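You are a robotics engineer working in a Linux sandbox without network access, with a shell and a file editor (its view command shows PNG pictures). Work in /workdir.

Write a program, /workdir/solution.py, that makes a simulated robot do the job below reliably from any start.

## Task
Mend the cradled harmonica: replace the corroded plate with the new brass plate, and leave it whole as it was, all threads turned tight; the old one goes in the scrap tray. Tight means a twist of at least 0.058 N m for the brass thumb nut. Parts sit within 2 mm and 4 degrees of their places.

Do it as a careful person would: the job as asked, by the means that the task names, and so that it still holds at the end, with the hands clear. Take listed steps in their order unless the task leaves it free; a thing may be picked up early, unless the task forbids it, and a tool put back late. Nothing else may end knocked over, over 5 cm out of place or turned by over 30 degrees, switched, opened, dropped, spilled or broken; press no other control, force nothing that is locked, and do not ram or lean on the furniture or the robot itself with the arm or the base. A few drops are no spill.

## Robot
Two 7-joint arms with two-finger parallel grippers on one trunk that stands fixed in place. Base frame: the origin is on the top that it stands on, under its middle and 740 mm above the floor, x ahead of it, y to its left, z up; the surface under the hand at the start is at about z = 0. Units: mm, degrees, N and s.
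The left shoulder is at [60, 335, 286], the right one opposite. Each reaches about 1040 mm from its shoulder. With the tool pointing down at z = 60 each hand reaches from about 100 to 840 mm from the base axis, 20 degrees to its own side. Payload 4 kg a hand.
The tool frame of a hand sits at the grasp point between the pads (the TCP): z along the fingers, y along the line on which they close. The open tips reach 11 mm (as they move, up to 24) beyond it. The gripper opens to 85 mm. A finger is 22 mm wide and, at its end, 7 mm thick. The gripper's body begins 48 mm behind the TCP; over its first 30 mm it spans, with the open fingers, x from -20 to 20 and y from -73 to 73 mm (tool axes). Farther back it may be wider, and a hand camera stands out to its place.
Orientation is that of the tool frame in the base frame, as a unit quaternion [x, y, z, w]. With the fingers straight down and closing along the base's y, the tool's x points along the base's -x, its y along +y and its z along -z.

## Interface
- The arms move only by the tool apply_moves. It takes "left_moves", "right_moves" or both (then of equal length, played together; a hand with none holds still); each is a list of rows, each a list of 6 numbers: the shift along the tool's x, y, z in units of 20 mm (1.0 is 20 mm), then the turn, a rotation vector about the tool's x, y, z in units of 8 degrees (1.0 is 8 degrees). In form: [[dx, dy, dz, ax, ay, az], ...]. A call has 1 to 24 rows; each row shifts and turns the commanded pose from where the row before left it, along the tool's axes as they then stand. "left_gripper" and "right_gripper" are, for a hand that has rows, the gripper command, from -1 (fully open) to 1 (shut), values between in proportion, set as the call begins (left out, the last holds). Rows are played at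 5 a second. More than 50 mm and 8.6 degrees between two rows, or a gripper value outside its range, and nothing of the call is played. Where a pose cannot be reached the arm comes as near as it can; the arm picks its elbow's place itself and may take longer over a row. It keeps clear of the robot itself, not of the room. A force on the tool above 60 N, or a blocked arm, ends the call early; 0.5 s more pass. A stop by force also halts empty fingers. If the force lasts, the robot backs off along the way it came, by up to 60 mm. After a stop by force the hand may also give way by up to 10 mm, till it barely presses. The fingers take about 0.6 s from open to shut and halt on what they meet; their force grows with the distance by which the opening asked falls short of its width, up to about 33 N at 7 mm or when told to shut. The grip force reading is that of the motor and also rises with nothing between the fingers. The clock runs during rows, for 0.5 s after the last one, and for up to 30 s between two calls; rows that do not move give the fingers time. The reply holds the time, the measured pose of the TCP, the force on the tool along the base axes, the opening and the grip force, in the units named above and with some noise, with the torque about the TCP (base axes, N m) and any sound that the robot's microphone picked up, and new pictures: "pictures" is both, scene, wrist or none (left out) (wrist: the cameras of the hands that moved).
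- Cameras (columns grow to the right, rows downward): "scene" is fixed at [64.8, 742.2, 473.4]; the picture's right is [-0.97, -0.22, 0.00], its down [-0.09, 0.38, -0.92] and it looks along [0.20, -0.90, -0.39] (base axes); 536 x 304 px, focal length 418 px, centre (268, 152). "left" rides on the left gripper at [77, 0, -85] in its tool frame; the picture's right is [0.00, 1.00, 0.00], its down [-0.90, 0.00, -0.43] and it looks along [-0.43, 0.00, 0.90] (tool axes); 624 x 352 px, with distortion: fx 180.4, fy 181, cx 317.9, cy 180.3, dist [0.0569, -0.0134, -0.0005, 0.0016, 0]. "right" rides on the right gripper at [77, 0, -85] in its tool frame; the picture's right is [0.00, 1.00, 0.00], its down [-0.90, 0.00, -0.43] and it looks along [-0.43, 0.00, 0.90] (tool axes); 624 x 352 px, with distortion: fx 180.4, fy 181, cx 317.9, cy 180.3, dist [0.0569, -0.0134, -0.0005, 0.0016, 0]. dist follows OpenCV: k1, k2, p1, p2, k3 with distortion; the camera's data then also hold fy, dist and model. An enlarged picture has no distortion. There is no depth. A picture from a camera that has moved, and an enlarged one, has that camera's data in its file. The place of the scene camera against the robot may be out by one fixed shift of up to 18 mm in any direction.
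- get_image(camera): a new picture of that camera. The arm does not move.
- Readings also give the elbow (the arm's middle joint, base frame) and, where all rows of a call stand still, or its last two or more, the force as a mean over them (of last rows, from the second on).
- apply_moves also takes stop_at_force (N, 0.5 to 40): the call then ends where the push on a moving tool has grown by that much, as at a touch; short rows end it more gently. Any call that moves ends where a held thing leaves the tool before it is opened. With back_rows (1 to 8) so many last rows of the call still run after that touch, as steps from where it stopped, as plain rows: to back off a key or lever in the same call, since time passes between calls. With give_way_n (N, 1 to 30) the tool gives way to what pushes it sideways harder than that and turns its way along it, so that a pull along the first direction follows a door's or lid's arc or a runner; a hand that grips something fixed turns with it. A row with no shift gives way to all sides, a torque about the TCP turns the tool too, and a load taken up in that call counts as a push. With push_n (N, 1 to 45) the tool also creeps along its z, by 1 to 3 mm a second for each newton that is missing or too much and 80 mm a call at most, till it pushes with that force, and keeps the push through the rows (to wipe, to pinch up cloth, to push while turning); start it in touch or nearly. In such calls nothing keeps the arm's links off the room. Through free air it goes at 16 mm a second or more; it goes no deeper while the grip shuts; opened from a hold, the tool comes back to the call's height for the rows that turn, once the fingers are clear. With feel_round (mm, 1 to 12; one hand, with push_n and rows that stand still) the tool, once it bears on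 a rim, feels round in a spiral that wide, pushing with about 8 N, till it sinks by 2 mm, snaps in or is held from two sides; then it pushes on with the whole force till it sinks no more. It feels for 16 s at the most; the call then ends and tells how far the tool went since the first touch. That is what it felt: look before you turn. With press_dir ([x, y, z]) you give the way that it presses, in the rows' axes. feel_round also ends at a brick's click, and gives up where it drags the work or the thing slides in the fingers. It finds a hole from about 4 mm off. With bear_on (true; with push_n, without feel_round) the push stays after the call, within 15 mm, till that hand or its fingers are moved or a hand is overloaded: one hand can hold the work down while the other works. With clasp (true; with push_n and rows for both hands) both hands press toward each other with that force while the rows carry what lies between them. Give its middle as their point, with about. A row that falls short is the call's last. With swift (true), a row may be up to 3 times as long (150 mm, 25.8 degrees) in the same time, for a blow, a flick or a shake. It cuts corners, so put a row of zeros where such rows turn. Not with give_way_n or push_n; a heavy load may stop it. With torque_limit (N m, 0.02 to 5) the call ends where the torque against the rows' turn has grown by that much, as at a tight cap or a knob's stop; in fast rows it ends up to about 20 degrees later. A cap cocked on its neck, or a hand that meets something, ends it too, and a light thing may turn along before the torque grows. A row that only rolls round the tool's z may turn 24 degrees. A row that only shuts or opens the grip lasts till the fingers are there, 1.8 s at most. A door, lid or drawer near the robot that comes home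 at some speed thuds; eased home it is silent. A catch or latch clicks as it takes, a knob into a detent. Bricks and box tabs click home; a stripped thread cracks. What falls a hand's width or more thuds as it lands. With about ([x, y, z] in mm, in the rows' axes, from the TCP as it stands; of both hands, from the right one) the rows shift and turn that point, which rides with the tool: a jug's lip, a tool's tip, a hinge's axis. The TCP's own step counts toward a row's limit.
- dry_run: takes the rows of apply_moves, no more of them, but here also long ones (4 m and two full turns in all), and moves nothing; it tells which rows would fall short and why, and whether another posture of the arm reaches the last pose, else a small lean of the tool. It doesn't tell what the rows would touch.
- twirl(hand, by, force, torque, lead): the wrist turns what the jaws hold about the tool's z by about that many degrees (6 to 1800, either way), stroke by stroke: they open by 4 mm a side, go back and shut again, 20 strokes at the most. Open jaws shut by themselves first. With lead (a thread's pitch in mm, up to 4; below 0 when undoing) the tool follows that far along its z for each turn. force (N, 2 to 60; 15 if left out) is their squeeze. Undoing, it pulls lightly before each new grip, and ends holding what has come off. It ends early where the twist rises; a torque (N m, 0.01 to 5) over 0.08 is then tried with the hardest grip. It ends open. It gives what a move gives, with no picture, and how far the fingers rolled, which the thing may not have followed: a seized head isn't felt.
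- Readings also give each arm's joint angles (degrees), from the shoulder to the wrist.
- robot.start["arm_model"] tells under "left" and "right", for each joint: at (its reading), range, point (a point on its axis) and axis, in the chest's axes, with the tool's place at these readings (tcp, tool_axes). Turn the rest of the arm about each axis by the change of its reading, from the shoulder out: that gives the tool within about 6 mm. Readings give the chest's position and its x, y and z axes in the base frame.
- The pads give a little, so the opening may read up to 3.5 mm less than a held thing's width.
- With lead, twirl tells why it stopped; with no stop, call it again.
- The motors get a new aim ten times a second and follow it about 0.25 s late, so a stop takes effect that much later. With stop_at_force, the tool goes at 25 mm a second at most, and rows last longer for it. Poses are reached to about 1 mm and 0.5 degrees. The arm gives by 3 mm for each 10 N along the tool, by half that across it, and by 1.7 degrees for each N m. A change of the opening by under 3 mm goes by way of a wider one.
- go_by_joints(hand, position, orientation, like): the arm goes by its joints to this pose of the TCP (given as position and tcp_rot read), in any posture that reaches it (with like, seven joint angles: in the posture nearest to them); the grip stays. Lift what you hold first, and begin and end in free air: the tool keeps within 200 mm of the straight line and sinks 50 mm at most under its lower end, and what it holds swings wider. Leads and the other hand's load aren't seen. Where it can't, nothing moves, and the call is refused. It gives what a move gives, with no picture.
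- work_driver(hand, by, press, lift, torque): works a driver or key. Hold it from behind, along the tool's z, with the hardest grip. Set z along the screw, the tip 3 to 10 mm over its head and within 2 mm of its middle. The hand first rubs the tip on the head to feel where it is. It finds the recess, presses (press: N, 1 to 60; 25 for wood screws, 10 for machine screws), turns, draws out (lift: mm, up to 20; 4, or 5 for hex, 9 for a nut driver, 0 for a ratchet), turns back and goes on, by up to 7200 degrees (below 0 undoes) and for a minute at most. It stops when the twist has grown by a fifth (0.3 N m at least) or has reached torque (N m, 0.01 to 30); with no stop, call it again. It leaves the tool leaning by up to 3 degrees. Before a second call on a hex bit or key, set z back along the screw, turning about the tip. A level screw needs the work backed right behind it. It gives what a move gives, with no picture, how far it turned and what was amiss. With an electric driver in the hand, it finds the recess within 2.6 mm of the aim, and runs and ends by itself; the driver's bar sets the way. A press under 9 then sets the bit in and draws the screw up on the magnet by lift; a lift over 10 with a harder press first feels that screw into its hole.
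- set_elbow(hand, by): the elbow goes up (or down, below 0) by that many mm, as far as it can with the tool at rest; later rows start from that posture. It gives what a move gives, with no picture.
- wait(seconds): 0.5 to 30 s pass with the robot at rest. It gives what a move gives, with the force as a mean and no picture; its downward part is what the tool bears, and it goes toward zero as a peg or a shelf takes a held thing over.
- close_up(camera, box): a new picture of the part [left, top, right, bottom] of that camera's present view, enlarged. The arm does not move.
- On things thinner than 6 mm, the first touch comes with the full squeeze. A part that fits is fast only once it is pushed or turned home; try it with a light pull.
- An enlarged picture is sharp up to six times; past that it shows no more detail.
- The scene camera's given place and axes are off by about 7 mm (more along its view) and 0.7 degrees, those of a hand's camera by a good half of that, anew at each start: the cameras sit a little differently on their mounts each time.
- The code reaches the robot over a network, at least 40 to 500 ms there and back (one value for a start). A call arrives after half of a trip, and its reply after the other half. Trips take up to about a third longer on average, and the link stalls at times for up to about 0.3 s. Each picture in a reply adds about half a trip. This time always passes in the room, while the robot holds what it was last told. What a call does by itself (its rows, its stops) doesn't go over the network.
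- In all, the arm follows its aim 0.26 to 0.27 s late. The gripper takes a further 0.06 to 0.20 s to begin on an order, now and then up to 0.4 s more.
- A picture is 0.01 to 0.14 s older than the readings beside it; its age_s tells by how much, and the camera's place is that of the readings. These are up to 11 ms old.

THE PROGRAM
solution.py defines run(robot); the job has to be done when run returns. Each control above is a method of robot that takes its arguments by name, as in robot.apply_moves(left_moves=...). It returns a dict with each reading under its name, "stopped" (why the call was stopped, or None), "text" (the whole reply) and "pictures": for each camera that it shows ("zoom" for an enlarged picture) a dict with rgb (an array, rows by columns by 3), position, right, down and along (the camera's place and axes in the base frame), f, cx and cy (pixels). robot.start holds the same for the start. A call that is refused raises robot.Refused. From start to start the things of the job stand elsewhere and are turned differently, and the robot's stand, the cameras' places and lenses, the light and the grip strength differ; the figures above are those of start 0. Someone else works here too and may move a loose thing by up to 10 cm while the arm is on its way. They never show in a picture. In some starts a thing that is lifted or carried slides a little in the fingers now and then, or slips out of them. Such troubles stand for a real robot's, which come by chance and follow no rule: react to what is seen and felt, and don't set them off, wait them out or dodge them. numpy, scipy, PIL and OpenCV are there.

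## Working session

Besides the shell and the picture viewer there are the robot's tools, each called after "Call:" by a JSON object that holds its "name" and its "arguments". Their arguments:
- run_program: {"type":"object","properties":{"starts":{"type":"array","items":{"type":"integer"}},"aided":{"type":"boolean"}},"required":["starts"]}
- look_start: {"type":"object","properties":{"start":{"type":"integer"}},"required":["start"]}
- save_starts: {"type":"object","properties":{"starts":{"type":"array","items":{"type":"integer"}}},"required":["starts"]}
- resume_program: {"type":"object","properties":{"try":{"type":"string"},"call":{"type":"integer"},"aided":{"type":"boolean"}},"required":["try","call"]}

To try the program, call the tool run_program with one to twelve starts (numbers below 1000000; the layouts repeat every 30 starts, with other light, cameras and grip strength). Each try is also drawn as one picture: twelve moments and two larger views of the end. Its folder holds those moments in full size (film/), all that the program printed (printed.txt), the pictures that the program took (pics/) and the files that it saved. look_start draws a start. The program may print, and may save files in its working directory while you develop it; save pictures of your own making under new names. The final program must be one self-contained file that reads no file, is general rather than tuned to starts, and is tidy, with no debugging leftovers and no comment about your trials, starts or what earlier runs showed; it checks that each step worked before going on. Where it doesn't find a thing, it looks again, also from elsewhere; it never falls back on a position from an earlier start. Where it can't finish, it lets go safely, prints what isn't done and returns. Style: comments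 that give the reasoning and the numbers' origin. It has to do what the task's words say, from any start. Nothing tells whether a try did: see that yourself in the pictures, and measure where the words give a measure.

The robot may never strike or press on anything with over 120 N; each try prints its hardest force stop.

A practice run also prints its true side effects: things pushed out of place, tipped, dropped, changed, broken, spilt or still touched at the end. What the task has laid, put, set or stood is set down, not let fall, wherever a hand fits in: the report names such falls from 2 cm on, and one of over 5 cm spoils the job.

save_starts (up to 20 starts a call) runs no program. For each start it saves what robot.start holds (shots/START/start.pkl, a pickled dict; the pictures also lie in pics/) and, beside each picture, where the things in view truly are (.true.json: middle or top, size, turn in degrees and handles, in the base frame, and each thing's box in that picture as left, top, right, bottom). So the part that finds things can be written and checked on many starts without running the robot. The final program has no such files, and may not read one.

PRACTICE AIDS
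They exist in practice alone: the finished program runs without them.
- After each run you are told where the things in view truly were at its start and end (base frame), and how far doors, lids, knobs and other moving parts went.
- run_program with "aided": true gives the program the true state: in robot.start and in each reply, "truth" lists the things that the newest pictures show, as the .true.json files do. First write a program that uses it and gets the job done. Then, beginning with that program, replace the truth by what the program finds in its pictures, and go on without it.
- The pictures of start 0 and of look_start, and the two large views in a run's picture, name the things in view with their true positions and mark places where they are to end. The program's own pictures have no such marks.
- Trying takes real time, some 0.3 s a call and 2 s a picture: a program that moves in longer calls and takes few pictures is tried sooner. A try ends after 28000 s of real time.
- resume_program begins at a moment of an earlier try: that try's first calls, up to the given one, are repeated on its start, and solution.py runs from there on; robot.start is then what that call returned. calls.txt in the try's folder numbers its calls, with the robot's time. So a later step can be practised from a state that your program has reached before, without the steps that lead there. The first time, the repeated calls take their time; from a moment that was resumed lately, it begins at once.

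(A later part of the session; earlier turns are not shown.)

```bash
cd /workdir; cat dev/a_vision.py
```

```text
"""Mends the cradled harmonica with the right hand and its camera.

Lengths are in mm and angles in degrees, in the base frame. A heading is the
direction in the table's plane in which the tool's x, and so the camera's side
of the hand, points; for a long part it is the direction of its red dot.
"""
from collections import namedtuple
from contextlib import suppress
from functools import partial
from itertools import islice, product

import cv2
import numpy as np
from scipy.optimize import least_squares
from scipy.spatial.transform import Rotation as Rot

BOARD = 9.0
RAIL = 17.0
LENGTH = 162.0
HALF_SPAN = 73.0
HOLE = 2.55
STUD_TIP = 47.5
NUT_SEAT, NUT_FREE, NUT_HEIGHT = 41.2, 45.4, 11.0
NUT_RINGS = (2.25, 6.6)
BOSS_RING = (4.2,)
STUD_RINGS = (1.0, 2.0)
TRAY = (200.0, 70.0)

Part = namedtuple("Part", "name width seat face top tips colour carry", defaults=[52.5])
COVER = Part("top cover", 28, 40.2, 1.0, 5.8, 0.6, "metal")
SILVER = Part("silver plate", 30, 38.4, 1.8, 1.8, -3.8, "metal")
COMB = Part("comb", 28, 28.4, 10.0, 10.0, 2.5, "brown")
OLD = Part("corroded plate", 30, 26.6, 1.8, 1.8, -1.7, "olive", 57.0)
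BRASS = Part("brass plate", 30, 26.6, 1.8, 1.8, -3.5, "brass", 57.0)
NUTS = [Part(f"{side} nut", 13.2, NUT_SEAT, NUT_HEIGHT, NUT_HEIGHT, 4.2, "brass") for side in ("left", "right")]

Place = namedtuple("Place", "centre heading pitch tipped", defaults=[0.0, 0])
Hold = namedtuple("Hold", "shift lean")


class Trouble(Exception):
    """A step didn't work."""


class Lost(Trouble):
    """The harmonica isn't where it was taken to be."""


class Stopped(Trouble):
    """A move didn't get to its end."""


class Slipped(Trouble):
    """The hand no longer holds what it took."""


def along(heading):
    return np.array([np.cos(np.radians(heading)), np.sin(np.radians(heading)), 0.0])


def heading_of(vector):
    """Between -90 and 270: the wrist's range is centred on 90."""
    return (np.degrees(np.arctan2(vector[1], vector[0])) + 90) % 360 - 90


def at_height(point, z):
    return np.array([point[0], point[1], z], float)


def apart(a, b):
    return float(np.hypot(a[0] - b[0], a[1] - b[1]))


def frame(place):
    return Rot.from_euler("ZY", [place.heading, -place.pitch], degrees=True)


def holes_of(part, place):
    return place.centre + frame(place).apply([[HALF_SPAN, 0, part.face], [-HALF_SPAN, 0, part.face]])


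def hides(place, points):
    """Whether a long part at this place lies over one of the points, or within about 12 mm of it."""
    return (np.abs(frame(place).inv().apply(points - place.centre))[:, :2] < [LENGTH / 2 + 12, 27]).all(1).any()


def toward(heading, other):
    """Of a line's two directions, the one nearer to the other heading."""
    return heading_of(along(heading) * (1 if along(heading) @ along(other) >= 0 else -1))


# ---------------------------------------------------------------- seeing

class View:
    """One picture, with the camera's place corrected by the error of its mount."""

    def __init__(self, picture, mount, laden=False):
        self.picture, self.laden = picture, laden
        self.rgb = np.asarray(picture["rgb"], np.float32)
        self.lens = np.array([picture["f"], picture.get("fy", picture["f"])])
        self.centre = np.array([picture["cx"], picture["cy"]])
        self.dist = picture.get("dist", np.zeros(5))
        self.remount(mount)

    def remount(self, mount):
        axes = np.array([self.picture[k] for k in ("right", "down", "along")], float).T
        self.eye = np.array(self.picture["position"], float) + axes @ mount[:3]
        self.axes = axes @ Rot.from_rotvec(np.radians(mount[3:])).as_matrix()

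    def slopes(self, points):
        q = (np.asarray(points, float) - self.eye) @ self.axes
        depth = np.maximum(q[..., 2], 1e-3)
        return np.clip(q[..., 0] / depth, -2, 2), np.clip(q[..., 1] / depth, -1.2, 1.2)

    def pixels(self, points):
        x, y = self.slopes(points)
        k1, k2, p1, p2, k3 = self.dist
        r = x * x + y * y
        gain = 1 + r * (k1 + r * (k2 + r * k3))
        u = x * gain + 2 * p1 * x * y + p2 * (r + 2 * x * x)
        v = y * gain + 2 * p2 * x * y + p1 * (r + 2 * y * y)
        return np.stack([u, v], -1) * self.lens + self.centre

    def sample(self, points):
        uv = self.pixels(points).astype(np.float32)
        image = cv2.remap(self.rgb, uv[..., 0], uv[..., 1], cv2.INTER_CUBIC, borderMode=cv2.BORDER_REPLICATE)
        return np.maximum(image, 0)

    def shows(self, points):
        """Whether the points are in the picture and clear of the wedge that the fingers fill."""
        uv = self.pixels(points)
        x, y = self.slopes(points)
        fingers = (y > 0.12) & (np.abs(x) < 0.45 + 1.3 * (y - 0.12))
        load = self.laden & (np.abs(x) < 0.19) & (y > -0.62)
        return (uv > 0).all(-1) & (uv < np.array(self.rgb.shape[1::-1]) - 1).all(-1) & ~fingers & ~load

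    def slide(self, point, z):
        """The point at another height on the same line of sight."""
        return self.eye + (point - self.eye) * (z - self.eye[2]) / (point[2] - self.eye[2])


def level_grid(centre, half, res):
    steps = np.arange(-int(half / res), int(half / res) + 1) * res
    x, y = np.meshgrid(steps, steps)
    return np.asarray(centre, float) + np.stack([x, y, 0 * x], -1)


def colours(image):
    """Sorts pixels by the ratios of their channels, which shade and exposure hardly change."""
    r, g, b = np.moveaxis(np.log(image + 8), -1, 0)
    green, red = g - r > 0.1, g - r < -0.62
    brass = (b - g < -0.62) & ~red & ~green
    return {"green": green, "red": red, "brass": brass,
            "metal": ~green & (g - r > -0.25) & (b - g > -0.42),
            "brown": ~green & ~brass & (g - r > -0.75),
            "olive": ~red & (b - g < -0.4) & (g < np.log(130))}


def edge_field(image, blur, faint):
    """Edge directions as doubled angles, so that light on dark and dark on light count alike."""
    level = cv2.GaussianBlur(np.log(image + 20), (0, 0), blur)
    gx, gy = (cv2.Sobel(level, cv2.CV_32F, dx, 1 - dx, scale=1 / 8) for dx in (1, 0))
    power = (gx * gx + gy * gy).sum(-1) + faint ** 2
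    return (gx * gx - gy * gy).sum(-1) / power, (2 * gx * gy).sum(-1) / power


def gather(image, points, weights):
    """For each pixel, the weighted mean of the image at these offsets from it."""
    half = np.ceil(np.abs(points).max(0)).astype(int) + 1
    kernel = np.zeros((2 * half[1] + 1, 2 * half[0] + 1), np.float32)
    at = np.round(points + half).astype(int)
    np.add.at(kernel, (at[:, 1], at[:, 0]), weights / len(points))
    return cv2.filter2D(image.astype(np.float32), -1, kernel, borderType=cv2.BORDER_CONSTANT)


def edge_match(field, points, normals):
    """For each pixel, how well (-1 to 1) the edges round it follow an outline."""
    return gather(field[0], points, np.cos(2 * normals)) + gather(field[1], points, np.sin(2 * normals))


FINE = 0.15
TURN = np.arange(72) * np.pi / 36
SPOKES = np.stack([np.cos(TURN), np.sin(TURN), 0 * TURN], -1)


def fit_ring(view, centre, radius):
    """The middle of the circle through the steepest place on each spoke, outliers weighted down."""
    steps = np.arange(-0.65, 0.66, 0.04)
    rows = np.c_[SPOKES[:, :2], np.ones(len(TURN))]
    for _ in range(2):
        level = np.sqrt(view.sample(centre + SPOKES[:, None] * (radius + steps)[None, :, None]) + 5)
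        level = cv2.GaussianBlur(level, (0, 0), 2, sigmaY=0.6)
        slope = np.linalg.norm(cv2.Sobel(level, -1, 1, 0), axis=-1)[:, 5:-5]
        found = steps[5:-5][slope.argmax(1)]
        trust = np.minimum(slope.max(1) / (np.median(slope.max(1)) + 1e-6), 1)
        fit = np.zeros(3)
        for width in (0.4, 0.25, 0.15, 0.1):
            weight = trust / (1 + ((found - rows @ fit) / width) ** 2)
            fit = np.linalg.lstsq(rows * weight[:, None], found * weight, rcond=None)[0]
        centre = centre + [fit[0], fit[1], 0]
    return centre


def ring_map(view, guess, radii, reach, margin):
    """A fine grid round the guess, its edges, and how well circles about each of its points fit."""
    grid = level_grid(guess, reach + margin, FINE)
    field = edge_field(view.sample(grid), 0.2 / FINE, 0.12 * FINE)
    score = np.mean([edge_match(field, SPOKES[:, :2] * r / FINE, TURN) for r in radii], 0)
    score[np.linalg.norm(grid - guess, axis=-1) > reach] = -1
    return grid, field, score


def find_ring(radii, view, guesses, reach):
    """The middle of level, concentric circles near one of the guesses, or None."""
    best, middle = 0.6, None
    for guess in guesses:
        grid, _, score = ring_map(view, guess, radii, reach, max(radii) + 1)
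        if score.max() > best:
            best, middle = score.max(), grid[np.unravel_index(score.argmax(), score.shape)]
    log("ring", radii, "score %.2f" % best, "at", middle, "from", guesses[0])  #dbg
    return None if middle is None else fit_ring(view, middle, radii[0])


def find_hole(part, view, guesses, reach):
    """The middle of the hole in one end of the part near one of the guesses, or None.

    The red dot and the spots of rust are just as round, so the part's end has to fit as well:
    the hole lies on the middle line, 8 mm from the end.
    """
    t, end, flank = np.linspace(-0.85, 0.85, 20), LENGTH / 2 - HALF_SPAN, 0.5j * part.width
    turns = np.radians(np.arange(0, 360, 2))[:, None]
    rim = np.r_[end + t * flank, t * end + flank, t * end - flank] * np.exp(1j * turns) / FINE
    normals = 2 * (turns + np.repeat([0, np.pi / 2, np.pi / 2], len(t)))
    best, middle = 0.72, None
    for guess in guesses:
        grid, field, ring = ring_map(view, guess, [HOLE], reach, 18)
        for at in peaks(grid, ring, 4, 3):
            on = (np.rint(at[0] + rim.imag).astype(int), np.rint(at[1] + rim.real).astype(int))
            if ring[at] > 0.5:
                score = (ring[at] + (field[0][on] * np.cos(normals) + field[1][on] * np.sin(normals)).mean(1).max()) / 2
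                if score > best:
                    best, middle = score, grid[at]
    log("hole", "score %.2f" % best, "at", middle, "from", guesses[0])  #dbg
    return None if middle is None else fit_ring(view, middle, HOLE)


def crossing(first, a, second, b):
    """Where the lines of sight to a and b meet, or None if they pass more than 1 mm apart."""
    u, v = a - first.eye, b - second.eye
    s, t = np.linalg.lstsq(np.c_[u, -v], second.eye - first.eye, rcond=None)[0]
    point = first.eye + s * u
    return point if np.linalg.norm(point - second.eye - t * v) < 1 else None


def redness(view, hole, outward):
    """How much redder than the rest the reddest 3 mm patch at this end of a part is, the hole left out."""
    a, b = np.meshgrid(np.arange(-22, 6, 0.5), np.arange(-12, 12, 0.5))
    points = hole + a[..., None] * along(outward) + b[..., None] * along(outward + 90)
    r, g, _ = np.moveaxis(np.log(view.sample(points) + 8), -1, 0)
    return float(cv2.blur((r - g - np.median(r - g)) * (np.hypot(a, b) > 4), (6, 6)).max())


def box_points(size, heading, step):
    """Points that fill a rectangle about the origin, and how far inside its edge each lies."""
    a, b = np.meshgrid(*[np.linspace(-s / 2, s / 2, int(s / step) + 1) for s in size])
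    inset = np.minimum(size[0] / 2 - np.abs(a), size[1] / 2 - np.abs(b)).ravel()
    return np.outer(a, along(heading)[:2]) + np.outer(b, along(heading + 90)[:2]), inset


def outline(size, heading):
    """Points on a rectangle's sides, with their normals; the ends count as much as the flanks."""
    t = np.linspace(-0.45, 0.45, 30)
    u, v = along(heading)[:2] * size[0], along(heading + 90)[:2] * size[1]
    points = [np.outer(t, u) + v / 2, np.outer(t, u) - v / 2, np.outer(t, v) + u / 2, np.outer(t, v) - u / 2]
    return np.vstack(points), np.radians(heading + np.repeat([90, 90, 0, 0], len(t)))


def score_boxes(view, near, reach, size, colour, headings, res):
    """For each point of a grid, the best heading of the rectangle there and its score (up to 1)."""
    grid = level_grid(near, reach + size[0] / 2 + 12, res)
    image, seen = view.sample(grid), view.shows(grid)
    field = [part * seen for part in edge_field(image, 1.2, 0.03 * res)]
    match = np.where(seen, colours(image)[colour], 0.4)
    best, turn = np.full(seen.shape, -1.0), np.zeros(seen.shape)
    for heading in headings:
        points, inset = box_points(np.add(size, 16), heading, res)
        inside, outside = inset > 10, inset < 5
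        contrast = inside / inside.mean() - outside / outside.mean()
        edge, normals = outline(size, heading)
        score = 0.6 * gather(match, points / res, contrast) + 0.4 * edge_match(field, edge / res, normals)
        turn[score > best] = heading
        best = np.maximum(best, score)
    best[np.linalg.norm(grid - near, axis=-1) > reach] = -1
    return grid, turn, best


def peaks(grid, score, count, gap):
    """Indices of the highest scores, at least the gap apart."""
    score = score.copy()
    for _ in range(count):
        at = np.unravel_index(score.argmax(), score.shape)
        score[np.linalg.norm(grid - grid[at], axis=-1) < gap] = -np.inf
        yield at


def refine_box(view, guess, heights, size, colour, res=1.2):
    """The best fit of the rectangle within 9 mm and 4 degrees of the guess, as (score, place)."""
    fits = []
    for z in heights:
        grid, turn, score = score_boxes(view, view.slide(guess.centre, z), 9, size, colour,
                                        guess.heading + np.arange(-4, 5), res)
        at, = peaks(grid, score, 1, 0)
        fits.append((score[at], Place(grid[at], turn[at] % 180)))
    return max(fits, key=lambda fit: fit[0])


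def find_boxes(view, near, reach, heights, size, colour, count):
    """The likeliest places of a level rectangle of this size and colour, as (score, place), best first."""
    grid, turn, score = score_boxes(view, at_height(near, np.mean(heights)), reach, size, colour,
                                    np.arange(0, 180, 5), 3.0)
    found = [refine_box(view, Place(grid[at], turn[at]), heights, size, colour) for at in peaks(grid, score, count, 20)]
    log("boxes", colour, [("%.2f" % s, p.centre, float(p.heading)) for s, p in found])  #dbg
    return sorted(found, key=lambda fit: -fit[0])


def tray_is_at(view, tray):
    """Whether it is red 6 mm inside, and not red 6 mm outside, each side of the tray that is in sight."""
    for margin in (-12, 12):
        edge, _ = outline(np.add(TRAY, margin), tray.heading)
        points = (tray.centre + np.c_[edge, np.zeros(len(edge))]).reshape(4, -1, 3)
        seen = view.shows(points)
        wrong = (colours(view.sample(points))["red"] != (margin < 0)) & seen
        log("tray sides", margin, wrong.sum(1), seen.sum(1))  #dbg
        if (wrong.sum(1) > 0.3 * seen.sum(1) + 2).any():
            return False
    return True


def find_nuts(view, near, reach, count):
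    """The likeliest places of a nut: a brass patch of its size with an edge all round."""
    res = 0.7
    grid = level_grid(near, reach + 15, res)
    image, seen = view.sample(grid), view.shows(grid)
    kinds = colours(image)
    match = (0.7 * kinds["brass"] + 0.3 * ~kinds["green"]) * seen
    field = [part * seen for part in edge_field(image, 1.2, 0.03 * res)]
    ring = SPOKES[:, :2] / res
    score = gather(match, ring * 4.5, 1.0) - gather(match, ring * 11, 1.0) + 0.5 * edge_match(field, ring * 7, TURN)
    score[np.linalg.norm(grid - near, axis=-1) > reach] = -1
    log("nuts", [("%.2f" % score[at], grid[at]) for at in peaks(grid, score, count, 12)])  #dbg
    return [grid[at] for at in peaks(grid, score, count, 12)]


def find_lying_nut(view, guess, reach):
    """The place of a nut that lies on its side on the board, heading the way its boss points, or None.

    From above it shows as a barrel of 8 by 14 mm with a boss of 3 by 8 mm.
    """
    res = 0.4
    grid = level_grid(view.slide(guess, BOARD + 7), reach + 14, res)
    kinds = colours(view.sample(grid))
    match = 0.5 * kinds["brass"] + 0.5 * ~kinds["green"]
    a, b = (axis.ravel() for axis in np.mgrid[-6.4:9.6:res, -9.2:9.3:res])
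    inside = ((np.abs(a) < 4) & (np.abs(b) < 6.9)) | ((a > 0) & (a < 7.2) & (np.abs(b) < 4))
    contrast = inside / inside.mean() - ~inside / (~inside).mean()
    best, place = 0.72, None
    for heading in range(-90, 270, 5):
        score = gather(match, (np.outer(a, along(heading)) + np.outer(b, along(heading + 90)))[:, :2] / res, contrast)
        at, = peaks(grid, score, 1, 0)
        if score[at] > best:
            best, place = score[at], Place(at_height(grid[at], BOARD), heading, tipped=90)
    log("lying %.2f" % best, place)  #dbg
    return place


class FreeRoom:
    """A map of the bare, green board, from which places to put things are handed out."""
    RES = 1.5

    def __init__(self, view, centre):
        self.grid = level_grid(at_height(centre, BOARD), 250, self.RES)
        self.free = colours(view.sample(self.grid))["green"] & view.shows(self.grid)

    def crowding(self, sizes, heading, margin):
        shapes = [box_points(np.add(size, margin), heading, self.RES)[0] / self.RES for size in sizes]
        return sum(1 - gather(self.free, shape, 1.0) for shape in shapes)

    def claim(self, near, heading, sizes):
        """A place near the given one where all these concentric rectangles are free, roomy if it can be."""
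        options = []
        for turn in (0, 90):
            crowded = self.crowding(sizes, heading + turn, 0)
            cost = (np.linalg.norm(self.grid - near, axis=-1) + turn / 3 + 8000 * crowded
                    + 200 * self.crowding(sizes, heading + turn, 16))
            at = np.unravel_index(cost.argmin(), cost.shape)
            options.append((cost[at], crowded[at], Place(self.grid[at], heading + turn)))
        _, crowded, place = min(options, key=lambda option: option[0])
        log("claim", place, crowded)  #dbg
        if crowded > 0.03:
            raise Trouble("there is no room on the board to put the parts down")
        inside = np.abs(frame(place).inv().apply((self.grid - place.centre).reshape(-1, 3))[:, :2])
        for size in sizes:
            self.free &= ~(inside < np.divide(size, 2)).all(1).reshape(self.free.shape)
        return place
```

```bash
cd /workdir; cat dev/b_hand.py; cat dev/z_dbg.py; cat dev/x11.py
```

```text
# ---------------------------------------------------------------- moving

SHOULDER = np.array([60.0, -335.0, 286.0])
WRIST = 309.5
CAMERA = np.array([77.0, 0.0, -85.0])
STILL = [[0.0] * 6]
HOVER = 90.0
RIGHT_REST = ([280, 50, 235], 90, 0, [60, 22, 0, 90, 0, 68, 30])
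LEFT_REST = ([290, 570, 340], 0, 0, [-46, 3, 0, 97, 0, 80, 46])


def facing(heading, lean=0.0):
    """The tool pointing down; a lean swings the fingers toward the heading."""
    return Rot.from_euler("ZY", [heading + 180, 180 + lean], degrees=True)


def tip_reach(width):
    """How far the fingertips stand beyond the TCP at this opening."""
    return float(np.interp(width, [14, 30, 40, 60, 85], [24.4, 23.4, 22.4, 18.6, 10.9]))


def in_reach(point, heading, lean=0.0):
    """The elbow's range keeps the wrist 243 to 735 mm from the shoulder; the trunk and the arms' feet take 120 mm.

    The upper arm (421 mm) stands straight up when the wrist is a forearm (314 mm) from the point
    above the shoulder. There joints 1 and 3 wind up against each other, so the wrist keeps away.
    """
    turn = facing(heading, lean)
    wrist = point - turn.apply([0, 0, WRIST])
    posts = (SHOULDER, SHOULDER * [1, -1, 1], SHOULDER * 0)
    clear = all(apart(p, post) > 120 for p in (point, point + turn.apply(CAMERA), wrist) for post in posts)
    return clear and 248 < np.linalg.norm(wrist - SHOULDER) < 726 and np.linalg.norm(wrist - SHOULDER - [0, 0, 421]) > 345


def pose_for(place, hold):
    """The hand's (point, heading, lean) when what it holds is at this place."""
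    return place.centre + frame(place).apply(hold.shift), place.heading, place.pitch + hold.lean


class Hand:
    """One hand. Rows are relative to the commanded pose, so that pose is tracked as the aim."""

    def __init__(self, robot, side):
        self.robot, self.side = robot, side
        self.z_error = 0.0
        self.mount = np.zeros(6)
        self.held_width = None
        self.heading = 90.0
        self.lens = robot.start["pictures"][side]
        self.read(robot.start)
        self.anchor()

    def read(self, reply):
        self.reply = reply
        own = {key[len(self.side) + 1:]: value for key, value in reply.items() if key.startswith(self.side)}
        self.p = np.array(own["position"], float) - [0, 0, self.z_error]
        self.turn = Rot.from_quat(own["tcp_rot"])
        ahead = self.turn.apply([1, 0, 0])
        self.heading += (heading_of(ahead) - self.heading + 180) % 360 - 180
        self.lean = np.degrees(np.arcsin(ahead[2]))
        self.width, self.joints = own["grip_width"], own["joint angles"]
        self.force = np.array(own.get("mean force", own["ft_force"]), float)

    def anchor(self):
        self.aim, self.aim_turn = self.p, self.turn

    def play(self, rows, width=None, **how):
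        """Plays rows; returns why they were cut short, or None."""
        if width is not None:
            how[f"{self.side}_gripper"] = float(np.clip(1 - 2 * width / 85, -1, 1))
        for first in range(0, len(rows), 24):
            some = np.array(rows[first:first + 24], float)
            # Halfway through the rows' roll is within half a turn of wherever they stop.
            self.heading -= 4 * some[:, 5].sum()
            self.read(self.robot.apply_moves(**{f"{self.side}_moves": some.tolist()}, **how))
            stop = self.reply["stopped"] or ("out of reach" if "out of reach" in self.reply["text"] else None)
            trace(self, rows, width, how)  #dbg
            # After a stop, and in calls that push, the robot aims anew from where the tool is.
            if stop or "push_n" in how:
                self.anchor()
            if self.held_width and (self.width < self.held_width - 3 or "left the tool" in (stop or "")):
                self.held_width = None
                raise Slipped("it slipped out of the fingers")
            if stop:
                return stop
        return None

    def move(self, point, heading=None, lean=0.0, step=25.0, width=None, still=0):
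        """A straight move through free air; without a heading the hand doesn't turn."""
        point, start = np.array(point, float), self.aim_turn
        turn = start if heading is None else facing(heading, lean)
        swing = np.radians([0, 0, 0 if heading is None else heading - self.heading])
        rest = (start.inv() * Rot.from_rotvec(-swing) * turn).as_rotvec()
        angle = np.degrees(np.linalg.norm(swing) + np.linalg.norm(rest))
        n = int(np.ceil(max(np.linalg.norm(point - self.aim) / step, angle / 8, 1)))
        turns = [Rot.from_rotvec(swing * i / n) * start * Rot.from_rotvec(rest * i / n) for i in range(n + 1)]
        rows = [np.r_[a.inv().apply(point - self.aim) / (20 * n), (a.inv() * b).as_rotvec(degrees=True) / 8]
                for a, b in zip(turns, turns[1:])]
        among_things = point[2] < min(HOVER - 1, self.aim[2] + 3)
        self.aim, self.aim_turn = point, turn
        stop = self.play(rows + STILL * still, width, **({"stop_at_force": 4} if among_things else {}))
        # Nearly shut fingers that have touched something count as holding it, and their leaving ends the call.
        if "left the tool" in (stop or ""):
            return self.move(point, heading, lean, step, still=still)
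        if stop:
            raise Stopped(f"a move was stopped ({stop})")
        # Each reading is the aim plus scatter, so a share of it keeps the tracked aim from drifting.
        self.aim = point + 0.3 * (self.p - point)
        self.aim_turn = turn * Rot.from_rotvec(0.3 * (turn.inv() * self.turn).as_rotvec())

    def swing(self, point, heading, lean, posture):
        """Goes there by the joints, into the posture nearest to the given one."""
        try:
            reply = self.robot.go_by_joints(hand=self.side, position=list(map(float, point)), like=posture,
                                            orientation=facing(heading, lean).as_quat().tolist())
        except self.robot.Refused as refusal:
            raise Stopped(f"a move was refused ({refusal})") from None
        self.heading = heading
        self.read(reply)
        self.anchor()
        trace(self, [], None, {'swing': 1})  #dbg
        if self.reply["stopped"]:
            raise Stopped(f"a move was stopped ({self.reply['stopped']})")

    def lower(self, point):
        """Goes down to the point; tells whether it met something before."""
        try:
            self.move(point, step=12)
        except Stopped:
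            return True
        return False

    def settle(self, point, heading, lean=0.0, across=0.7, high=0.7, askew=0.6):
        """Every move lands with about 0.5 mm of scatter, so it is repeated till it lands close enough."""
        for attempt in range(40):
            slack = 1 + max(0, attempt - 12) * 0.06
            if (apart(self.p, point) < across * slack and abs(self.p[2] - point[2]) < high * slack
                    and np.degrees((facing(heading, lean).inv() * self.turn).magnitude()) < askew * slack):
                return
            self.move(point, heading, lean, step=4)
        raise Trouble("the hand doesn't come to rest where it should")

    def roll(self, angle, width=None, **how):
        """Turns about the tool's z, clockwise from above; with a width, the fingers go there first."""
        n = max(int(np.ceil(abs(angle) / (8 if "about" in how else 24))), 1)
        self.aim_turn = self.aim_turn * Rot.from_euler("z", angle, degrees=True)
        return self.play(STILL * (width is not None) + [[0, 0, 0, 0, 0, angle / (8 * n)]] * n, width, **how)

    def rise(self, z, step=15.0):
        if z > self.p[2] + 1:
            self.move(at_height(self.p, z), step=step)

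    def travel(self, point, heading, lean=0.0, width=None):
        """Up, across and down, so that nothing is swept off the board."""
        # Leaning takes joint 6 through zero, from where rows can bring the wrist back flipped.
        if not self.held_width and (self.joints[5] < 3 or abs(self.joints[4]) > 85):
            self.rise(170)
            self.swing(*RIGHT_REST)
        z = max(min(self.p[2], HOVER), point[2])
        if min(z, HOVER) > self.p[2] + 3:
            self.rise(min(z, HOVER))
        if abs(self.heading - heading) > 60 and abs(self.lean) < 2 and not self.held_width:
            self.roll(self.heading - heading)
        self.move(at_height(point, z), heading, lean, width=width, still=1)
        if z > point[2] + 1:
            self.move(point, step=15, still=1)

    def nose(self, way, force, distance):
        """Creeps up (1) or down (-1). Unlike rows, this has next to no sideways scatter."""
        # The robot creeps by about 2.2 mm a second, or 0.45 mm a row, for each newton.
        rows = int(np.clip(distance / (0.45 * force), 3, 12))
        before = self.p[2]
        self.play(STILL * rows, push_n=force, press_dir=self.turn.inv().apply([0, 0, way]).tolist())
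        return way * (self.p[2] - before)

    def sink(self, z, force=1.5):
        """Sinks to z; tells whether the tool came to bear on something before."""
        for _ in range(40):
            left = self.p[2] - z
            if left < 0.3:
                return False
            if self.nose(-1, force, 0.8 * left) < 0.25 and self.force[2] > 0.4 * force:
                break
        return True

    def rub(self):
        """Presses lightly and goes round a square of 4 mm, so that what rests on a rim slides into its place."""
        legs = ((1, 1), (-2, 0), (0, -2), (2, 0), (0, 2), (-1, -1))
        self.play([[x / 40, y / 40, 0, 0, 0, 0] for x, y in legs for _ in range(4)], push_n=1.5)

    def sweep(self, way):
        """Slides the fingertips along what they rest on; gives up at a force that would move the board."""
        goal = self.p + way
        for _ in range(12):
            rest = at_height(goal - self.p, 0)
            step = rest / max(np.linalg.norm(rest) / 12, 1)
            if np.linalg.norm(rest) < 2 or np.hypot(*self.force[:2]) > 3 or not in_reach(self.p + step, self.heading):
                return
            row = self.turn.inv().apply(step) / (20 * 4)
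            self.play([[*row, 0, 0, 0]] * 4, push_n=1, press_dir=self.turn.inv().apply([0, 0, -1]).tolist())

    def draw_up(self, z, force=3.0):
        """Rises to z unless the load is caught; a pull of 3 N harms nothing."""
        while self.p[2] < z:
            if self.nose(1, force, z - self.p[2] + 1) < 0.3:
                return False
        return True

    def grip(self, width):
        self.held_width = None
        self.play(STILL * 2, width)

    def twirl(self, **how):
        reply = self.robot.twirl(hand=self.side, **how)
        self.read(reply)
        self.anchor()
        log("twirl", {k: v for k, v in reply.items() if not k.startswith(("left", "right", "chest", "text", "truth", "pictures"))}, self.heading)  #dbg
        return reply

    def look(self):
        return View(self.robot.get_image(camera=self.side)["pictures"][self.side], self.mount, bool(self.held_width))

    def look_at(self, point, half=0.0):
        """A close-up of the place, at least so many mm to each side; 104 px of the view is six times."""
        axes = self.turn.apply([[0, 1, 0], [-0.903, 0, -0.43], [-0.43, 0, 0.903]])
        wide = View({**self.lens, "position": self.p + self.turn.apply(CAMERA),
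                     "right": axes[0], "down": axes[1], "along": axes[2]}, self.mount)
        corners = wide.pixels(point + np.array([[-1, -1, 0], [-1, 1, 0], [1, -1, 0], [1, 1, 0]]) * half)
        middle = wide.pixels(point)
        low, high = np.minimum(corners.min(0), middle - [52, 36]), np.maximum(corners.max(0), middle + [52, 36])
        box = [int(v) for v in (*np.clip(low, 0, [600, 330]), *np.clip(high, 20, [624, 352]))]
        return View(self.robot.close_up(camera=self.side, box=box)["pictures"]["zoom"], self.mount)


np.set_printoptions(precision=2, suppress=True, linewidth=200)
_LOG = open('log.txt', 'w', buffering=1)
_S = {'truth': {}, 'n': 0, 'pic': 0, 'last': {}, 'p': np.zeros(3)}
def log(*a):
    print(*[round(float(x), 3) if isinstance(x, (float, np.floating)) else x for x in a], file=_LOG)
def trace(h, rows, width, how):
    l = h.reply
    ex = [x[:160] for x in l['text'].split('\n') if x and not x.startswith(('left_', 'right_', 'clock', 'chest', 'left joints', 'right joints'))]
    log('  #%d t%.0f n%d' % (_S['n'], l['clock'], len(rows)), {k[:6]: (round(v, 2) if isinstance(v, float) else v) for k, v in how.items() if k != 'press_dir'} or '', 'p' if h.side=='right' else 'LEFT', h.p.round(1), 'h%.1f' % h.heading, 'F', h.force.round(1), 'T', l[h.side+'_torque'], 'w', h.width, 'g', l[h.side+'_grasp_force'], 'J', [int(v) for v in l[h.side+'_joint angles']], ex or '')
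def _short(x):
    w = x['name'].split()
    return '%s %s y%d t%d z%s' % (w[0][:4] + w[-1][:1], [int(v) for v in x['centre']], x['yaw'], x['tilt'], [int(v) for v in x['foot_top_z']])
class Logged:
    def __init__(s, r): s.r = r; s.start = r.start; s.Refused = r.Refused
    def __getattr__(s, k):
        f = getattr(s.r, k)
        def g(**a):
            rep = f(**a); _S['n'] += 1
            if rep.get('truth'):
                _S['truth'] = rep['truth']
                if 'right_position' in rep: _S['p'] = np.array(rep['right_position'])
                for x in rep['truth']:
                    if 'yaw' not in x or not any(n in x['name'] for n in ('plate', 'comb', 'cover', 'board', 'scrap tray')): continue
                    old = _S.setdefault('pos', {}).get(x['name']); _S['pos'][x['name']] = x['centre']
                    if old and apart(old, x['centre']) > 5 and apart(x['centre'], _S['p']) > 8 and x['centre'][2] < 50:
                        log('JUMP', x['name'], old, '->', _short(x), 'call', _S['n'], 'hand', _S['p'])
                nuts = [x for x in rep['truth'] if 'nut' in x['name']]
                for x in nuts:
                    seen = _S.setdefault('nuts', [])
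                    if min([apart(x['centre'], q) for q in seen] + [99]) > 5 and apart(x['centre'], _S['p']) > 8 and len(seen) > 1:
                        log('JUMP nut', _short(x), 'call', _S['n'], 'hand', _S['p'])
                    seen.append(x['centre'])
            if k in ('get_image', 'close_up'): log('  #%d %s' % (_S['n'], k), a.get('box', ''))
            return rep
        return g
def state(job):
    now = sorted(_short(x) for x in _S['truth'] if 'centre' in x and any(n in x['name'] for n in ('plate', 'comb', 'cover', 'nut', 'board', 'scrap tray')))
    log('TRUE', ' | '.join(x for x in now if x not in _S['last']))
    _S['last'] = set(now)

# full job with staged drops
def _truth(job, key):
    return [x for x in _S['truth'] if key in x['name'] and 'centre' in x]
KEY = {COVER: 'top cover', SILVER: 'silver', COMB: 'comb', OLD: 'corroded', BRASS: 'brass plate', NUTS[0]: 'nut', NUTS[1]: 'nut'}
def run(robot):
    robot = Logged(robot)
    job = Job(robot); hand = job.hand
    rng = np.random.default_rng(int(abs(robot.start['right_position'][0] * 10)) + SEED)
    names = {'unscrew': NUTS, 'park': [COVER, SILVER, COMB], 'scrap': [OLD], 'install': [BRASS, COMB, SILVER, COVER], 'screw_on': NUTS}
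    options = [(k, p) for k, ps in names.items() for p in ps if WANT(k, p)]
    plan = {options[i]: rng.uniform(*RANGE(options[i][1])) for i in rng.permutation(len(options))[:COUNT]}
    now = {}
    persist, move = job.persist, hand.move
    def my_persist(step, part):
        now['key'] = (step.__name__, part); now.pop('drop', None)
        if now['key'] == END or hand.reply['clock'] > LIMIT: raise Trouble('END')
        t0 = hand.reply['clock']
        try:
            return persist(step, part)
        finally:
            if 'drop' in now:
                print('>>', step.__name__, part.name, now['drop'], 'took', round(hand.reply['clock'] - t0))
    def my_move(point, heading=None, lean=0.0, *rest, **how):
        d = plan.get(now.get('key'))
        if d and hand.held_width and job.hold and apart(point, hand.p) > 15:
            part = now['key'][1]
            home = job.studs[NUTS.index(part)] if part in NUTS else job.middle
            ts = np.linspace(0, 1, 300)
            ds = np.array([apart(hand.p + t * (np.array(point) - hand.p), home) for t in ts]) - d
            cross = np.nonzero(ds[1:] * ds[:-1] < 0)[0]
            if len(cross):
                t = ts[cross[0]]
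                del plan[now['key']]
                h = None if heading is None else hand.heading + t * (heading - hand.heading)
                move(hand.p + t * (np.array(point) - hand.p), h, lean)
                w = hand.width
                hand.grip(w + 9); hand.grip(w - 7); hand.look()
                x = min(_truth(job, KEY[part]), key=lambda x: apart(x['centre'], hand.p), default=None)
                now['drop'] = 'at %s -> %s' % (np.round(hand.p - home)[:2].astype(int).tolist(), x and '%s y%d t%d' % (np.round(np.subtract(x['centre'], at_height(home, 0))).astype(int).tolist(), x['yaw'], x['tilt']))
                log('DROP', part.name, now['drop'])
                raise Slipped('dropped')
        return move(point, heading, lean, *rest, **how)
    job.persist, hand.move = my_persist, my_move
    job.mend()
SEED = 2
COUNT = 4
WANT = lambda k, p: p in (OLD, BRASS)
RANGE = lambda p: (3, 47) if p in NUTS else (3, 45) if p in (COVER, SILVER, COMB) else (90, 200)
END = ('install', SILVER)
LIMIT = 1800
```

```bash
cd /workdir; sed -n 1,420p dev/c_job.py
```

```text
# ---------------------------------------------------------------- the job

NUT_TIPS = 48.2
SWING = 157.5
TRAY_RIMS = (20, 23, 26, 29)
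TWIST = 0.11
MEETING = Place(np.array([320.0, 80.0, 160.0]), 90, 20)
LEFT_POSTURE = [-46, 46, -30, 137, -60, 52]
STOOLS = {SILVER: COVER, OLD: COMB, BRASS: COMB}


class Job:
    def __init__(self, robot):
        self.robot = robot
        self.hand, self.left = Hand(robot, "right"), Hand(robot, "left")
        self.studs = None
        self.tray = None
        self.spots = {}
        self.places = {}
        self.hold = None
        self.skew = 0.0

    @property
    def middle(self):
        return self.studs.mean(0)

    @property
    def heading(self):
        return heading_of(self.studs[0] - self.studs[1])

    # ------------------------------------------------------------ looking

    def hover(self, target, earlier=None):
        """Brings the camera as straight over the target as it goes, but 65 mm or more from an earlier view."""
        hand, options = self.hand, []
        for heading, ahead, aside in product((90, 135, 180), (-20, 0, 35, 70), range(-140, 141, 35)):
            eye = target + along(heading) * ahead + along(heading + 90) * aside
            point = at_height(eye - along(heading) * CAMERA[0], HOVER)
            if earlier is None or apart(eye, earlier.eye) > 65:
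                cost = np.hypot(1.2 * ahead, aside) + abs(heading - hand.heading) / 9 + apart(point, self.middle) / 20
                # The leaflet stands right behind the board.
                cost += 2 * max(point[0] - self.middle[0] - 160, 0)
                options.append((cost, point, heading))
        for _, point, heading in sorted(options, key=lambda option: option[0]):
            if in_reach(point, heading):
                return hand.travel(point, heading)
        raise Trouble("the hand can't get to where it has to look")

    def overlook(self, near):
        """Yields at one high viewpoint after another round the place."""
        for heading, shift in ((180, (0, 0)), (90, (0, 0)), (180, (-50, -130)), (180, (-50, 130))):
            point = at_height(near - along(heading) * 35, 235) + [*shift, 0]
            while not in_reach(point, heading):
                point += 0.1 * (np.array([280, 30, 235]) - point)
            self.hand.travel(point, heading)
            yield

    def pinpoint(self, find, guess):
        """A hole's place in space, from two viewpoints, or None; also the pictures."""
        self.hover(guess)
        first = self.hand.look_at(guess, 28)
        a = find(first, [guess] + [first.slide(guess, z) for z in range(4, 60, 9)], 15)
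        if a is None:
            return None, [first]
        self.hover(a, first)
        second = self.hand.look_at(a, 28)
        b = find(second, [first.slide(a, z) for z in a[2] + np.arange(-16, 17, 4)], 2.5)
        return None if b is None else crossing(first, a, second, b), [first, second]

    def measure(self, part, guess):
        """The place of the part, from its two holes and its red dot, or None if it isn't near the guess."""
        holes, dots, shift = [], [], 0
        for near, outward in zip(holes_of(part, guess)[::-1], (guess.heading + 180, guess.heading)):
            hole, views = self.pinpoint(partial(find_hole, part), near + shift)
            if hole is None:
                return None
            holes.insert(0, hole)
            dots.insert(0, max(redness(view, hole, outward) for view in views))
            shift = along(outward) * (along(outward) @ (hole - near))
        if dots[1] > dots[0] + 0.25:
            holes.reverse()
        axis = holes[0] - holes[1]
        span = np.linalg.norm(axis)
        tipped = 180 * (max(dots) < 0.35 and part != OLD)
        face = np.mean(holes, 0)
        place = Place(face - [0, 0, part.top if tipped else part.face], heading_of(axis),
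                      np.degrees(np.arcsin(axis[2] / span)), tipped)
        log("measure", part.name, place.centre, place.heading, place.pitch, "span", span, "dots", np.array(dots))  #dbg
        # All parts have the same holes, so those of the harmonica and of the other parts are ruled out.
        taken = any(apart(face, there.centre) < 4 and face[2] < there.centre[2] + (other.face + other.top + part.face) / 2
                    for other, there in self.places.items() if other != part)
        seated = apart(place.centre, self.middle) < 2 and place.centre[2] < part.seat + 2
        return None if abs(span - 2 * HALF_SPAN) > 1.5 or taken or seated else place

    def measure_nut(self, nut, guess):
        """The nut's place, whichever way up it is, or None if it isn't near the guess."""
        near = guess.centre + [0, 0, nut.top]
        top, views = self.pinpoint(partial(find_ring, NUT_RINGS), near)
        log("nut top", top)  #dbg
        if top is None:
            place = find_lying_nut(views[0], near, 15)
        else:
            boss_up = any(ring_map(view, top, BOSS_RING, 0.5, 6)[2].max() > 0.45 for view in views)
            place = Place(top - [0, 0, nut.top], guess.heading, tipped=180 * boss_up)
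        return place if place and apart(place.centre, self.other_nut(nut)) > 6 else None

    def other_nut(self, nut):
        end = 1 - NUTS.index(nut)
        return self.places[NUTS[end]].centre if NUTS[end] in self.places else self.studs[end]

    def guesses(self, part):
        """Yields where the part may be: first where it was left, then what looks like it from high up."""
        last = self.places[part]
        yield last
        for _ in self.overlook(last.centre):
            if part in NUTS:
                near = at_height(last.centre, BOARD + part.top)
                found = find_nuts(self.hand.look_at(near, 140), near, 140, 4)
                found = [last._replace(centre=top - [0, 0, part.top]) for top in found
                         if apart(top, self.other_nut(part)) > 10]
            else:
                fits = find_boxes(self.hand.look(), last.centre, 170, (12, 28, 44), (LENGTH, part.width), part.colour, 6)
                known = [self.middle] + [there.centre for other, there in self.places.items() if other != part]
                fits.sort(key=lambda fit: 0.4 * (min(apart(fit[1].centre, k) for k in known) < 8) - fit[0])
                found = [Place(box.centre, toward(box.heading, last.heading)) for _, box in fits]
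            yield from found[:3]

    def locate(self, part):
        """Finds the part; tells whether it lies level and as high as it was left."""
        last = self.places[part]
        for side in (1, -1, 0):
            for guess in self.guesses(part):
                place = (self.measure_nut if part in NUTS else self.measure)(part, guess)
                if place:
                    # The height that it was left at is known better than two pictures can tell it.
                    level = abs(place.centre[2] - last.centre[2]) < 2 and abs(place.pitch) < 1.2
                    self.places[part] = place._replace(centre=at_height(place.centre, last.centre[2]), pitch=0) if level else place
                    return level
            beside = side and self.beside_cradle(part, side)
            if not beside:
                raise Trouble(f"the {part.name} isn't to be seen")
            self.topple(part, *beside)

    def locate_tray(self):
        """Finds the tray; returns the picture."""
        for _ in self.overlook(self.tray.centre):
            view = self.hand.look()
            (score, tray), = find_boxes(view, self.tray.centre, 250, TRAY_RIMS, TRAY, "red", 1)
            if score > 0.6:
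                self.tray = tray
                return view
        raise Trouble("the scrap tray isn't to be seen")

    def sight_stud(self, end, z=HOVER, reach=6.0):
        """Measures a stud, or the nut on it. From 94 mm back the camera sees past the end of a held part."""
        bare = NUTS[end] in self.places
        guess, heading = at_height(self.studs[end], STUD_TIP if bare else NUT_SEAT + NUT_HEIGHT + 1), self.heading
        self.hand.travel(at_height(guess - along(heading) * 94, z), heading)
        view = self.hand.look_at(guess, 25)
        middle = find_ring(STUD_RINGS if bare else NUT_RINGS, view, [guess], reach)
        if middle is None:
            raise Lost("the harmonica isn't where it was")
        self.studs[end] = at_height(middle, STUD_TIP)
        return view

    def measure_studs(self, z=HOVER, reach=6.0):
        """Measures both studs; returns the pictures."""
        views = [self.sight_stud(end, z, reach) for end in (1, 0)][::-1]
        log("studs", self.studs.ravel(), apart(*self.studs))  #dbg
        if abs(apart(*self.studs) - 2 * HALF_SPAN) > 1.5:
            raise Lost("the studs aren't to be made out")
        return views

    def confirm_studs(self):
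        """The holes of a waiting part can pass for studs from one viewpoint, but they lie 20 mm or more lower."""
        self.measure_studs(reach=16)
        tip, _ = self.pinpoint(partial(find_ring, STUD_RINGS if NUTS[0] in self.places else NUT_RINGS), self.studs[0])
        log("confirm", tip)  #dbg
        if tip is None or tip[2] < STUD_TIP - 5:
            raise Lost("the studs aren't to be made out")

    def find_harmonica(self, near, reach, heading, confirm):
        """Tries what looks like the harmonica's topmost part from high up, till a closer look confirms it."""
        top = next((part for part in (COVER, SILVER, COMB, OLD, BRASS) if part not in self.places), COVER)
        known = self.studs
        for _ in self.overlook(near):
            for _, box in find_boxes(self.hand.look(), near, reach, (30, 43), (LENGTH + 3, top.width + 3), top.colour, 3):
                self.studs = at_height(box.centre, STUD_TIP) + np.outer([1, -1], along(toward(box.heading, heading))) * HALF_SPAN
                with suppress(Lost):
                    return confirm()
        self.studs = known
        raise Trouble("the harmonica isn't to be seen")

    def touch(self, point, heading, highest, lowest):
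        """The height at which the nearly shut fingertips come to bear, or None if they get down to the lowest."""
        hand, tips = self.hand, tip_reach(4)
        hand.travel(at_height(point, HOVER), heading, width=4)
        hand.settle(at_height(point, highest + 4 + tips), heading, across=0.5, high=1.5)
        touched = hand.sink(lowest + tips)
        log("felt", touched, hand.p[2] - tips)  #dbg
        return hand.p[2] - tips if touched else None

    def feel(self, point, highest, lowest):
        height = self.touch(point, self.heading, highest, lowest)
        self.hand.rise(HOVER)
        return height

    # ------------------------------------------------------------ getting ready

    def clear_left_arm(self):
        self.left.rise(340, step=40)
        self.left.swing(*LEFT_REST)

    def survey(self):
        """Finds the harmonica, and the rough places of the brass plate and the tray."""
        area = np.array([255.0, 30.0, 0.0])
        self.hand.rise(310, step=25)
        self.find_harmonica(area, 330, 90, self.calibrate)
        next(self.overlook(area))
        view = self.hand.look()
        (_, brass), = find_boxes(view, area, 330, [RAIL + BRASS.top], (LENGTH, BRASS.width), BRASS.colour, 1)
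        (_, self.tray), = find_boxes(view, area, 330, TRAY_RIMS, TRAY, "red", 1)
        self.places[BRASS] = Place(at_height(brass.centre, RAIL), brass.heading)

    def calibrate(self):
        """Fits the error of the camera's mount to eight sightings of one nut, then measures both."""
        hand, top = self.hand, NUT_SEAT + NUT_HEIGHT
        hand.mount = np.zeros(6)
        hand.travel(at_height(self.middle + [73, 0, 0], 150), 180, width=36)
        (_, box), = find_boxes(hand.look(), self.middle, 25, [44], (166, 32), "metal", 1)
        self.studs = at_height(box.centre, STUD_TIP) + np.outer([1, -1], along(box.heading)) * HALF_SPAN
        end = int(self.middle[1] > 70)
        guess = at_height(self.studs[end], top)
        poses = [(180, (73, 0, 100)), (180, (73, 0, 40)), (180, (-10, 0, 45)), (90, (80, 55, 40)),
                 (90, (80, -55, 40)), (90, (-60, 0, 40)), (10, (30, 0, 40)), (90, (73, 0, 40))]
        sightings = []

        def misfit(x):
            errors = [x[:6] / [4, 4, 5, 0.4, 0.4, 0.4]]
            for view, pixel in sightings:
                view.remount(x[:6])
                miss = view.pixels(at_height(x[6:], top)) - pixel
                errors.append(miss / view.lens * np.linalg.norm(view.eye - guess) / 0.1)
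            return np.concatenate(errors)

        for tried, (heading, offset) in enumerate(poses):
            hand.travel(guess - facing(heading).apply(offset), heading, width=60)
            view = hand.look_at(guess, 25)
            hole = find_ring(NUT_RINGS, view, [guess], 18)
            if hole is not None:
                sightings.append((view, view.pixels(hole)))
                fit = least_squares(misfit, np.r_[hand.mount, hole[:2]], loss="soft_l1", f_scale=3)
                hand.mount, guess = fit.x[:6], at_height(fit.x[6:], top)
            elif tried - len(sightings) >= 2:
                raise Lost("there is no nut on it")
        log("mount", hand.mount, "nut", guess, "misfit", np.abs(fit.fun[6:]).max() * 0.1)  #dbg
        self.studs += at_height(guess - self.studs[end], 0)
        hand.grip(36)
        dots = [redness(view, at_height(stud, COVER.seat + COVER.top), self.heading + turn)
                for view, stud, turn in zip(self.measure_studs(reach=16), self.studs, (0, 180))]
        log("dots", dots)  #dbg
        if dots[1] > dots[0] + 0.25:
            self.studs = self.studs[::-1].copy()

    def plan_spots(self):
        """Picks bare places on the board for what is still on the harmonica, the long parts first."""
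        next(self.overlook(self.middle + [30, 0, 0]))
        room = FreeRoom(self.hand.look_at(at_height(self.middle + [45, 0, 0], BOARD), 170), self.middle)
        for part, near in zip((COMB, COVER, *NUTS), (self.middle, self.middle, *self.studs)):
            if part not in self.places:
                sizes = [(30, 50)] if part in NUTS else [(LENGTH + 8, 36), (30, 62)]
                self.spots[part] = room.claim(near, self.heading, sizes)

    def touch_board(self):
        """The readings of height are off by up to 2 mm, which is more than a plate is thick."""
        self.plan_spots()
        height = self.feel(self.spots[COMB].centre, BOARD + 4, BOARD - 4)
        if height is None or height > BOARD + 3:
            raise Trouble("the board isn't at the height that it should be")
        self.hand.z_error += height - BOARD
        self.hand.read(self.hand.reply)
        self.hand.anchor()

    def get_ready(self):
        self.clear_left_arm()
        for _ in range(3):
            try:
                self.survey()
                return self.touch_board()
            except Trouble as trouble:
                print(f"Getting ready: {trouble}")
                log("SETBACK", "ready", trouble)  #dbg
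        raise Trouble("the things of the job can't be made out")

    # ------------------------------------------------------------ taking up and putting down

    def close_on(self, part, place, lean):
        """Squeezes with about 25 N and notes how the part lies in the hand."""
        hand = self.hand
        hand.grip(part.width - (5 if part in NUTS else 7))
        hand.play(STILL * 2)
        shift = frame(place).inv().apply(hand.p - place.centre)
        log("grasp", part.name, hand.width, "shift", shift, "lean", lean)  #dbg
        if abs(hand.width - part.width) > (1.5 if abs(lean) > 20 else 1.0):
            raise Trouble(f"the fingers missed the {part.name}")
        hand.held_width, self.hold = hand.width, Hold(shift * [1, 0, 1], lean)

    def comes_free(self, part, rise):
        """Draws the held part up. If it sticks or brings more than its own weight along, it is put back."""
        hand, start, limit = self.hand, self.hand.p[2], 0.75 if part in NUTS else 1.5
        for up in (1.5, rise) if part in NUTS else (rise,):
            free = hand.draw_up(start + up, 2 * limit)
            hand.play(STILL * 6)
            # Friction in the cradle can bear the harmonica's weight, but only with a push from the side.
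            load = np.linalg.norm(hand.force) if part in NUTS and up == rise else -hand.force[2]
            log("pull", part.name, free, hand.force, up)  #dbg
            if not free or load > limit:
                hand.sink(start)
                return False
        return True

    def lift(self, part, place):
        """Straight up till clear of the studs, then level at carrying height."""
        hand = self.hand
        point, heading, lean = pose_for(Place(at_height(place.centre, part.carry), place.heading), self.hold)
        on_studs = apart(place.centre, self.middle) < LENGTH and place.centre[2] > 24
        if not self.comes_free(part, max(on_studs * (STUD_TIP + 1 - place.centre[2]), 3)):
            raise Trouble(f"the {part.name} is caught")
        hand.rise(point[2], step=10)
        if place.pitch:
            hand.move(at_height(point, hand.p[2]), heading, lean)
        state(self)  #dbg

    def lift_off(self, part):
        """Takes the topmost part off the studs."""
        hand = self.hand
        self.measure_studs()
        place = Place(at_height(self.middle, part.seat), self.heading)
        point = place.centre - facing(place.heading).apply([0, self.skew, part.tips + tip_reach(part.width)])
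        hand.travel(point + [0, 0, 10], place.heading, width=part.width + 6)
        hand.settle(point, place.heading, across=0.5, high=0.3, askew=0.3)
        self.close_on(part, place, 0.0)
        log("side force", hand.force)  #dbg
        self.lift(part, place)
        # The fingers centre what they hold, so its holes show what sideways error the camera has left.
        with suppress(Trouble):
            self.skew = self.holes_in_hand(part)[:, 1].mean()
        try:
            self.sight_stud(0, hand.p[2])
        except Lost:
            hand.settle(at_height(point, hand.p[2]), place.heading)
            hand.sink(point[2] - 3)
            hand.rub()
            hand.grip(part.width + 8)
            self.hold = None
            raise Trouble(f"the studs came up with the {part.name}") from None

    def grips(self, part):
        """Yields (place, hold) for the grips within reach, the plainest first."""
        place, tips = self.places[part], tip_reach(part.width)
        if part in NUTS:
            headings = [place.heading, heading_of(-along(place.heading))] if place.tipped == 90 else [90, 180, 135, 45]
            choices = [(place._replace(heading=heading), offset) for heading in headings for offset in (0, 7, -7)]
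        else:
            # The raised end of a leaning part is the likeliest to stand free.
            offsets = (0, 60, 85, 35, -35, -60, -85) if abs(place.pitch) > 3 else (0, 35, -35, 60, -60, 83, -83)
            choices = [(place, offset * np.copysign(1, place.pitch)) for offset in offsets]
        upright, steep = [0, -6, 6, -12, 12, 20], [35, -30, 25, -25]
        kinds = [upright] if part not in STOOLS else [steep] if place.centre[2] < BOARD + 2.5 else [upright, steep]
        for (place, offset), leans in product(choices, kinds):
            for lean in leans:
                sin, cos = np.sin(np.radians(lean)), np.cos(np.radians(lean))
                corner = np.clip(0.3 * lean, -8, 8) * (part not in NUTS)
                hold = Hold(np.array([offset - tips * sin + corner * cos, 0, tips * cos + 11 * abs(sin)]), lean)
                if all(in_reach(*pose_for(at._replace(centre=at_height(at.centre, z)), hold))
                       for at in (place, self.parking(part)) for z in (at.centre[2], part.carry)):
                    yield place, hold, offset == 0 == lean
                    break

    def pick_up(self, part):
        """Takes a loose part wherever the fingers get down beside it; tells whether the grip is a plain one."""
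        hand, blocked = self.hand, 0
        for _ in range(18):
            before = self.places[part].centre
            level = self.locate(part)
            blocked *= apart(before, self.places[part].centre) < 5
            grip = next(islice(self.grips(part), blocked, None), None)
            if grip is None:
                break
            place, hold, plain = grip
            # A plate that has to be taken anew goes on its stool, which the laden hand can't look for.
            if part in (SILVER, BRASS) and blocked < 2 and not (plain and level):
                if not hides(place, holes_of(STOOLS[part], self.places[STOOLS[part]])):
                    self.locate(STOOLS[part])
            down, heading, lean = pose_for(place, hold)
            hand.travel(at_height(down, max(HOVER, down[2] + 30)), heading, lean, part.width + 6)
            above = down + [0, 0, part.top + 4]
            # What lies a little above the board is propped up on one side, and its other edge is on the board.
            propped = (place.centre[2] - BOARD) * (part in (COVER, COMB) and place.centre[2] < BOARD + 8)
            if not hand.lower(above):
                hand.settle(above, heading, lean, across=0.7, high=2.5)
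                hand.sink(down[2] + (2.0 if place.tipped == 90 else part.tips - propped))
            overlap = down[2] + part.top - hand.p[2]
            log("overlap", hold.shift[0], lean, overlap)  #dbg
            if overlap > (1.1 if abs(hold.lean) > 20 else 0.6 * (part.top - part.tips)):
                with suppress(Trouble):
                    self.close_on(part, place, hold.lean)
                if self.hold:
                    self.lift(part, place)
                    return plain and level and not propped
                hand.grip(part.width + 6)
            hand.rise(HOVER)
            blocked += 1
            if place.centre[2] < BOARD + 6 and (beside := self.beside_cradle(part)):
                self.rake(*beside)
        raise Trouble(f"the fingers don't get down beside the {part.name}")

    def set_down(self, part, place, clearance=8.0, force=2.5):
```

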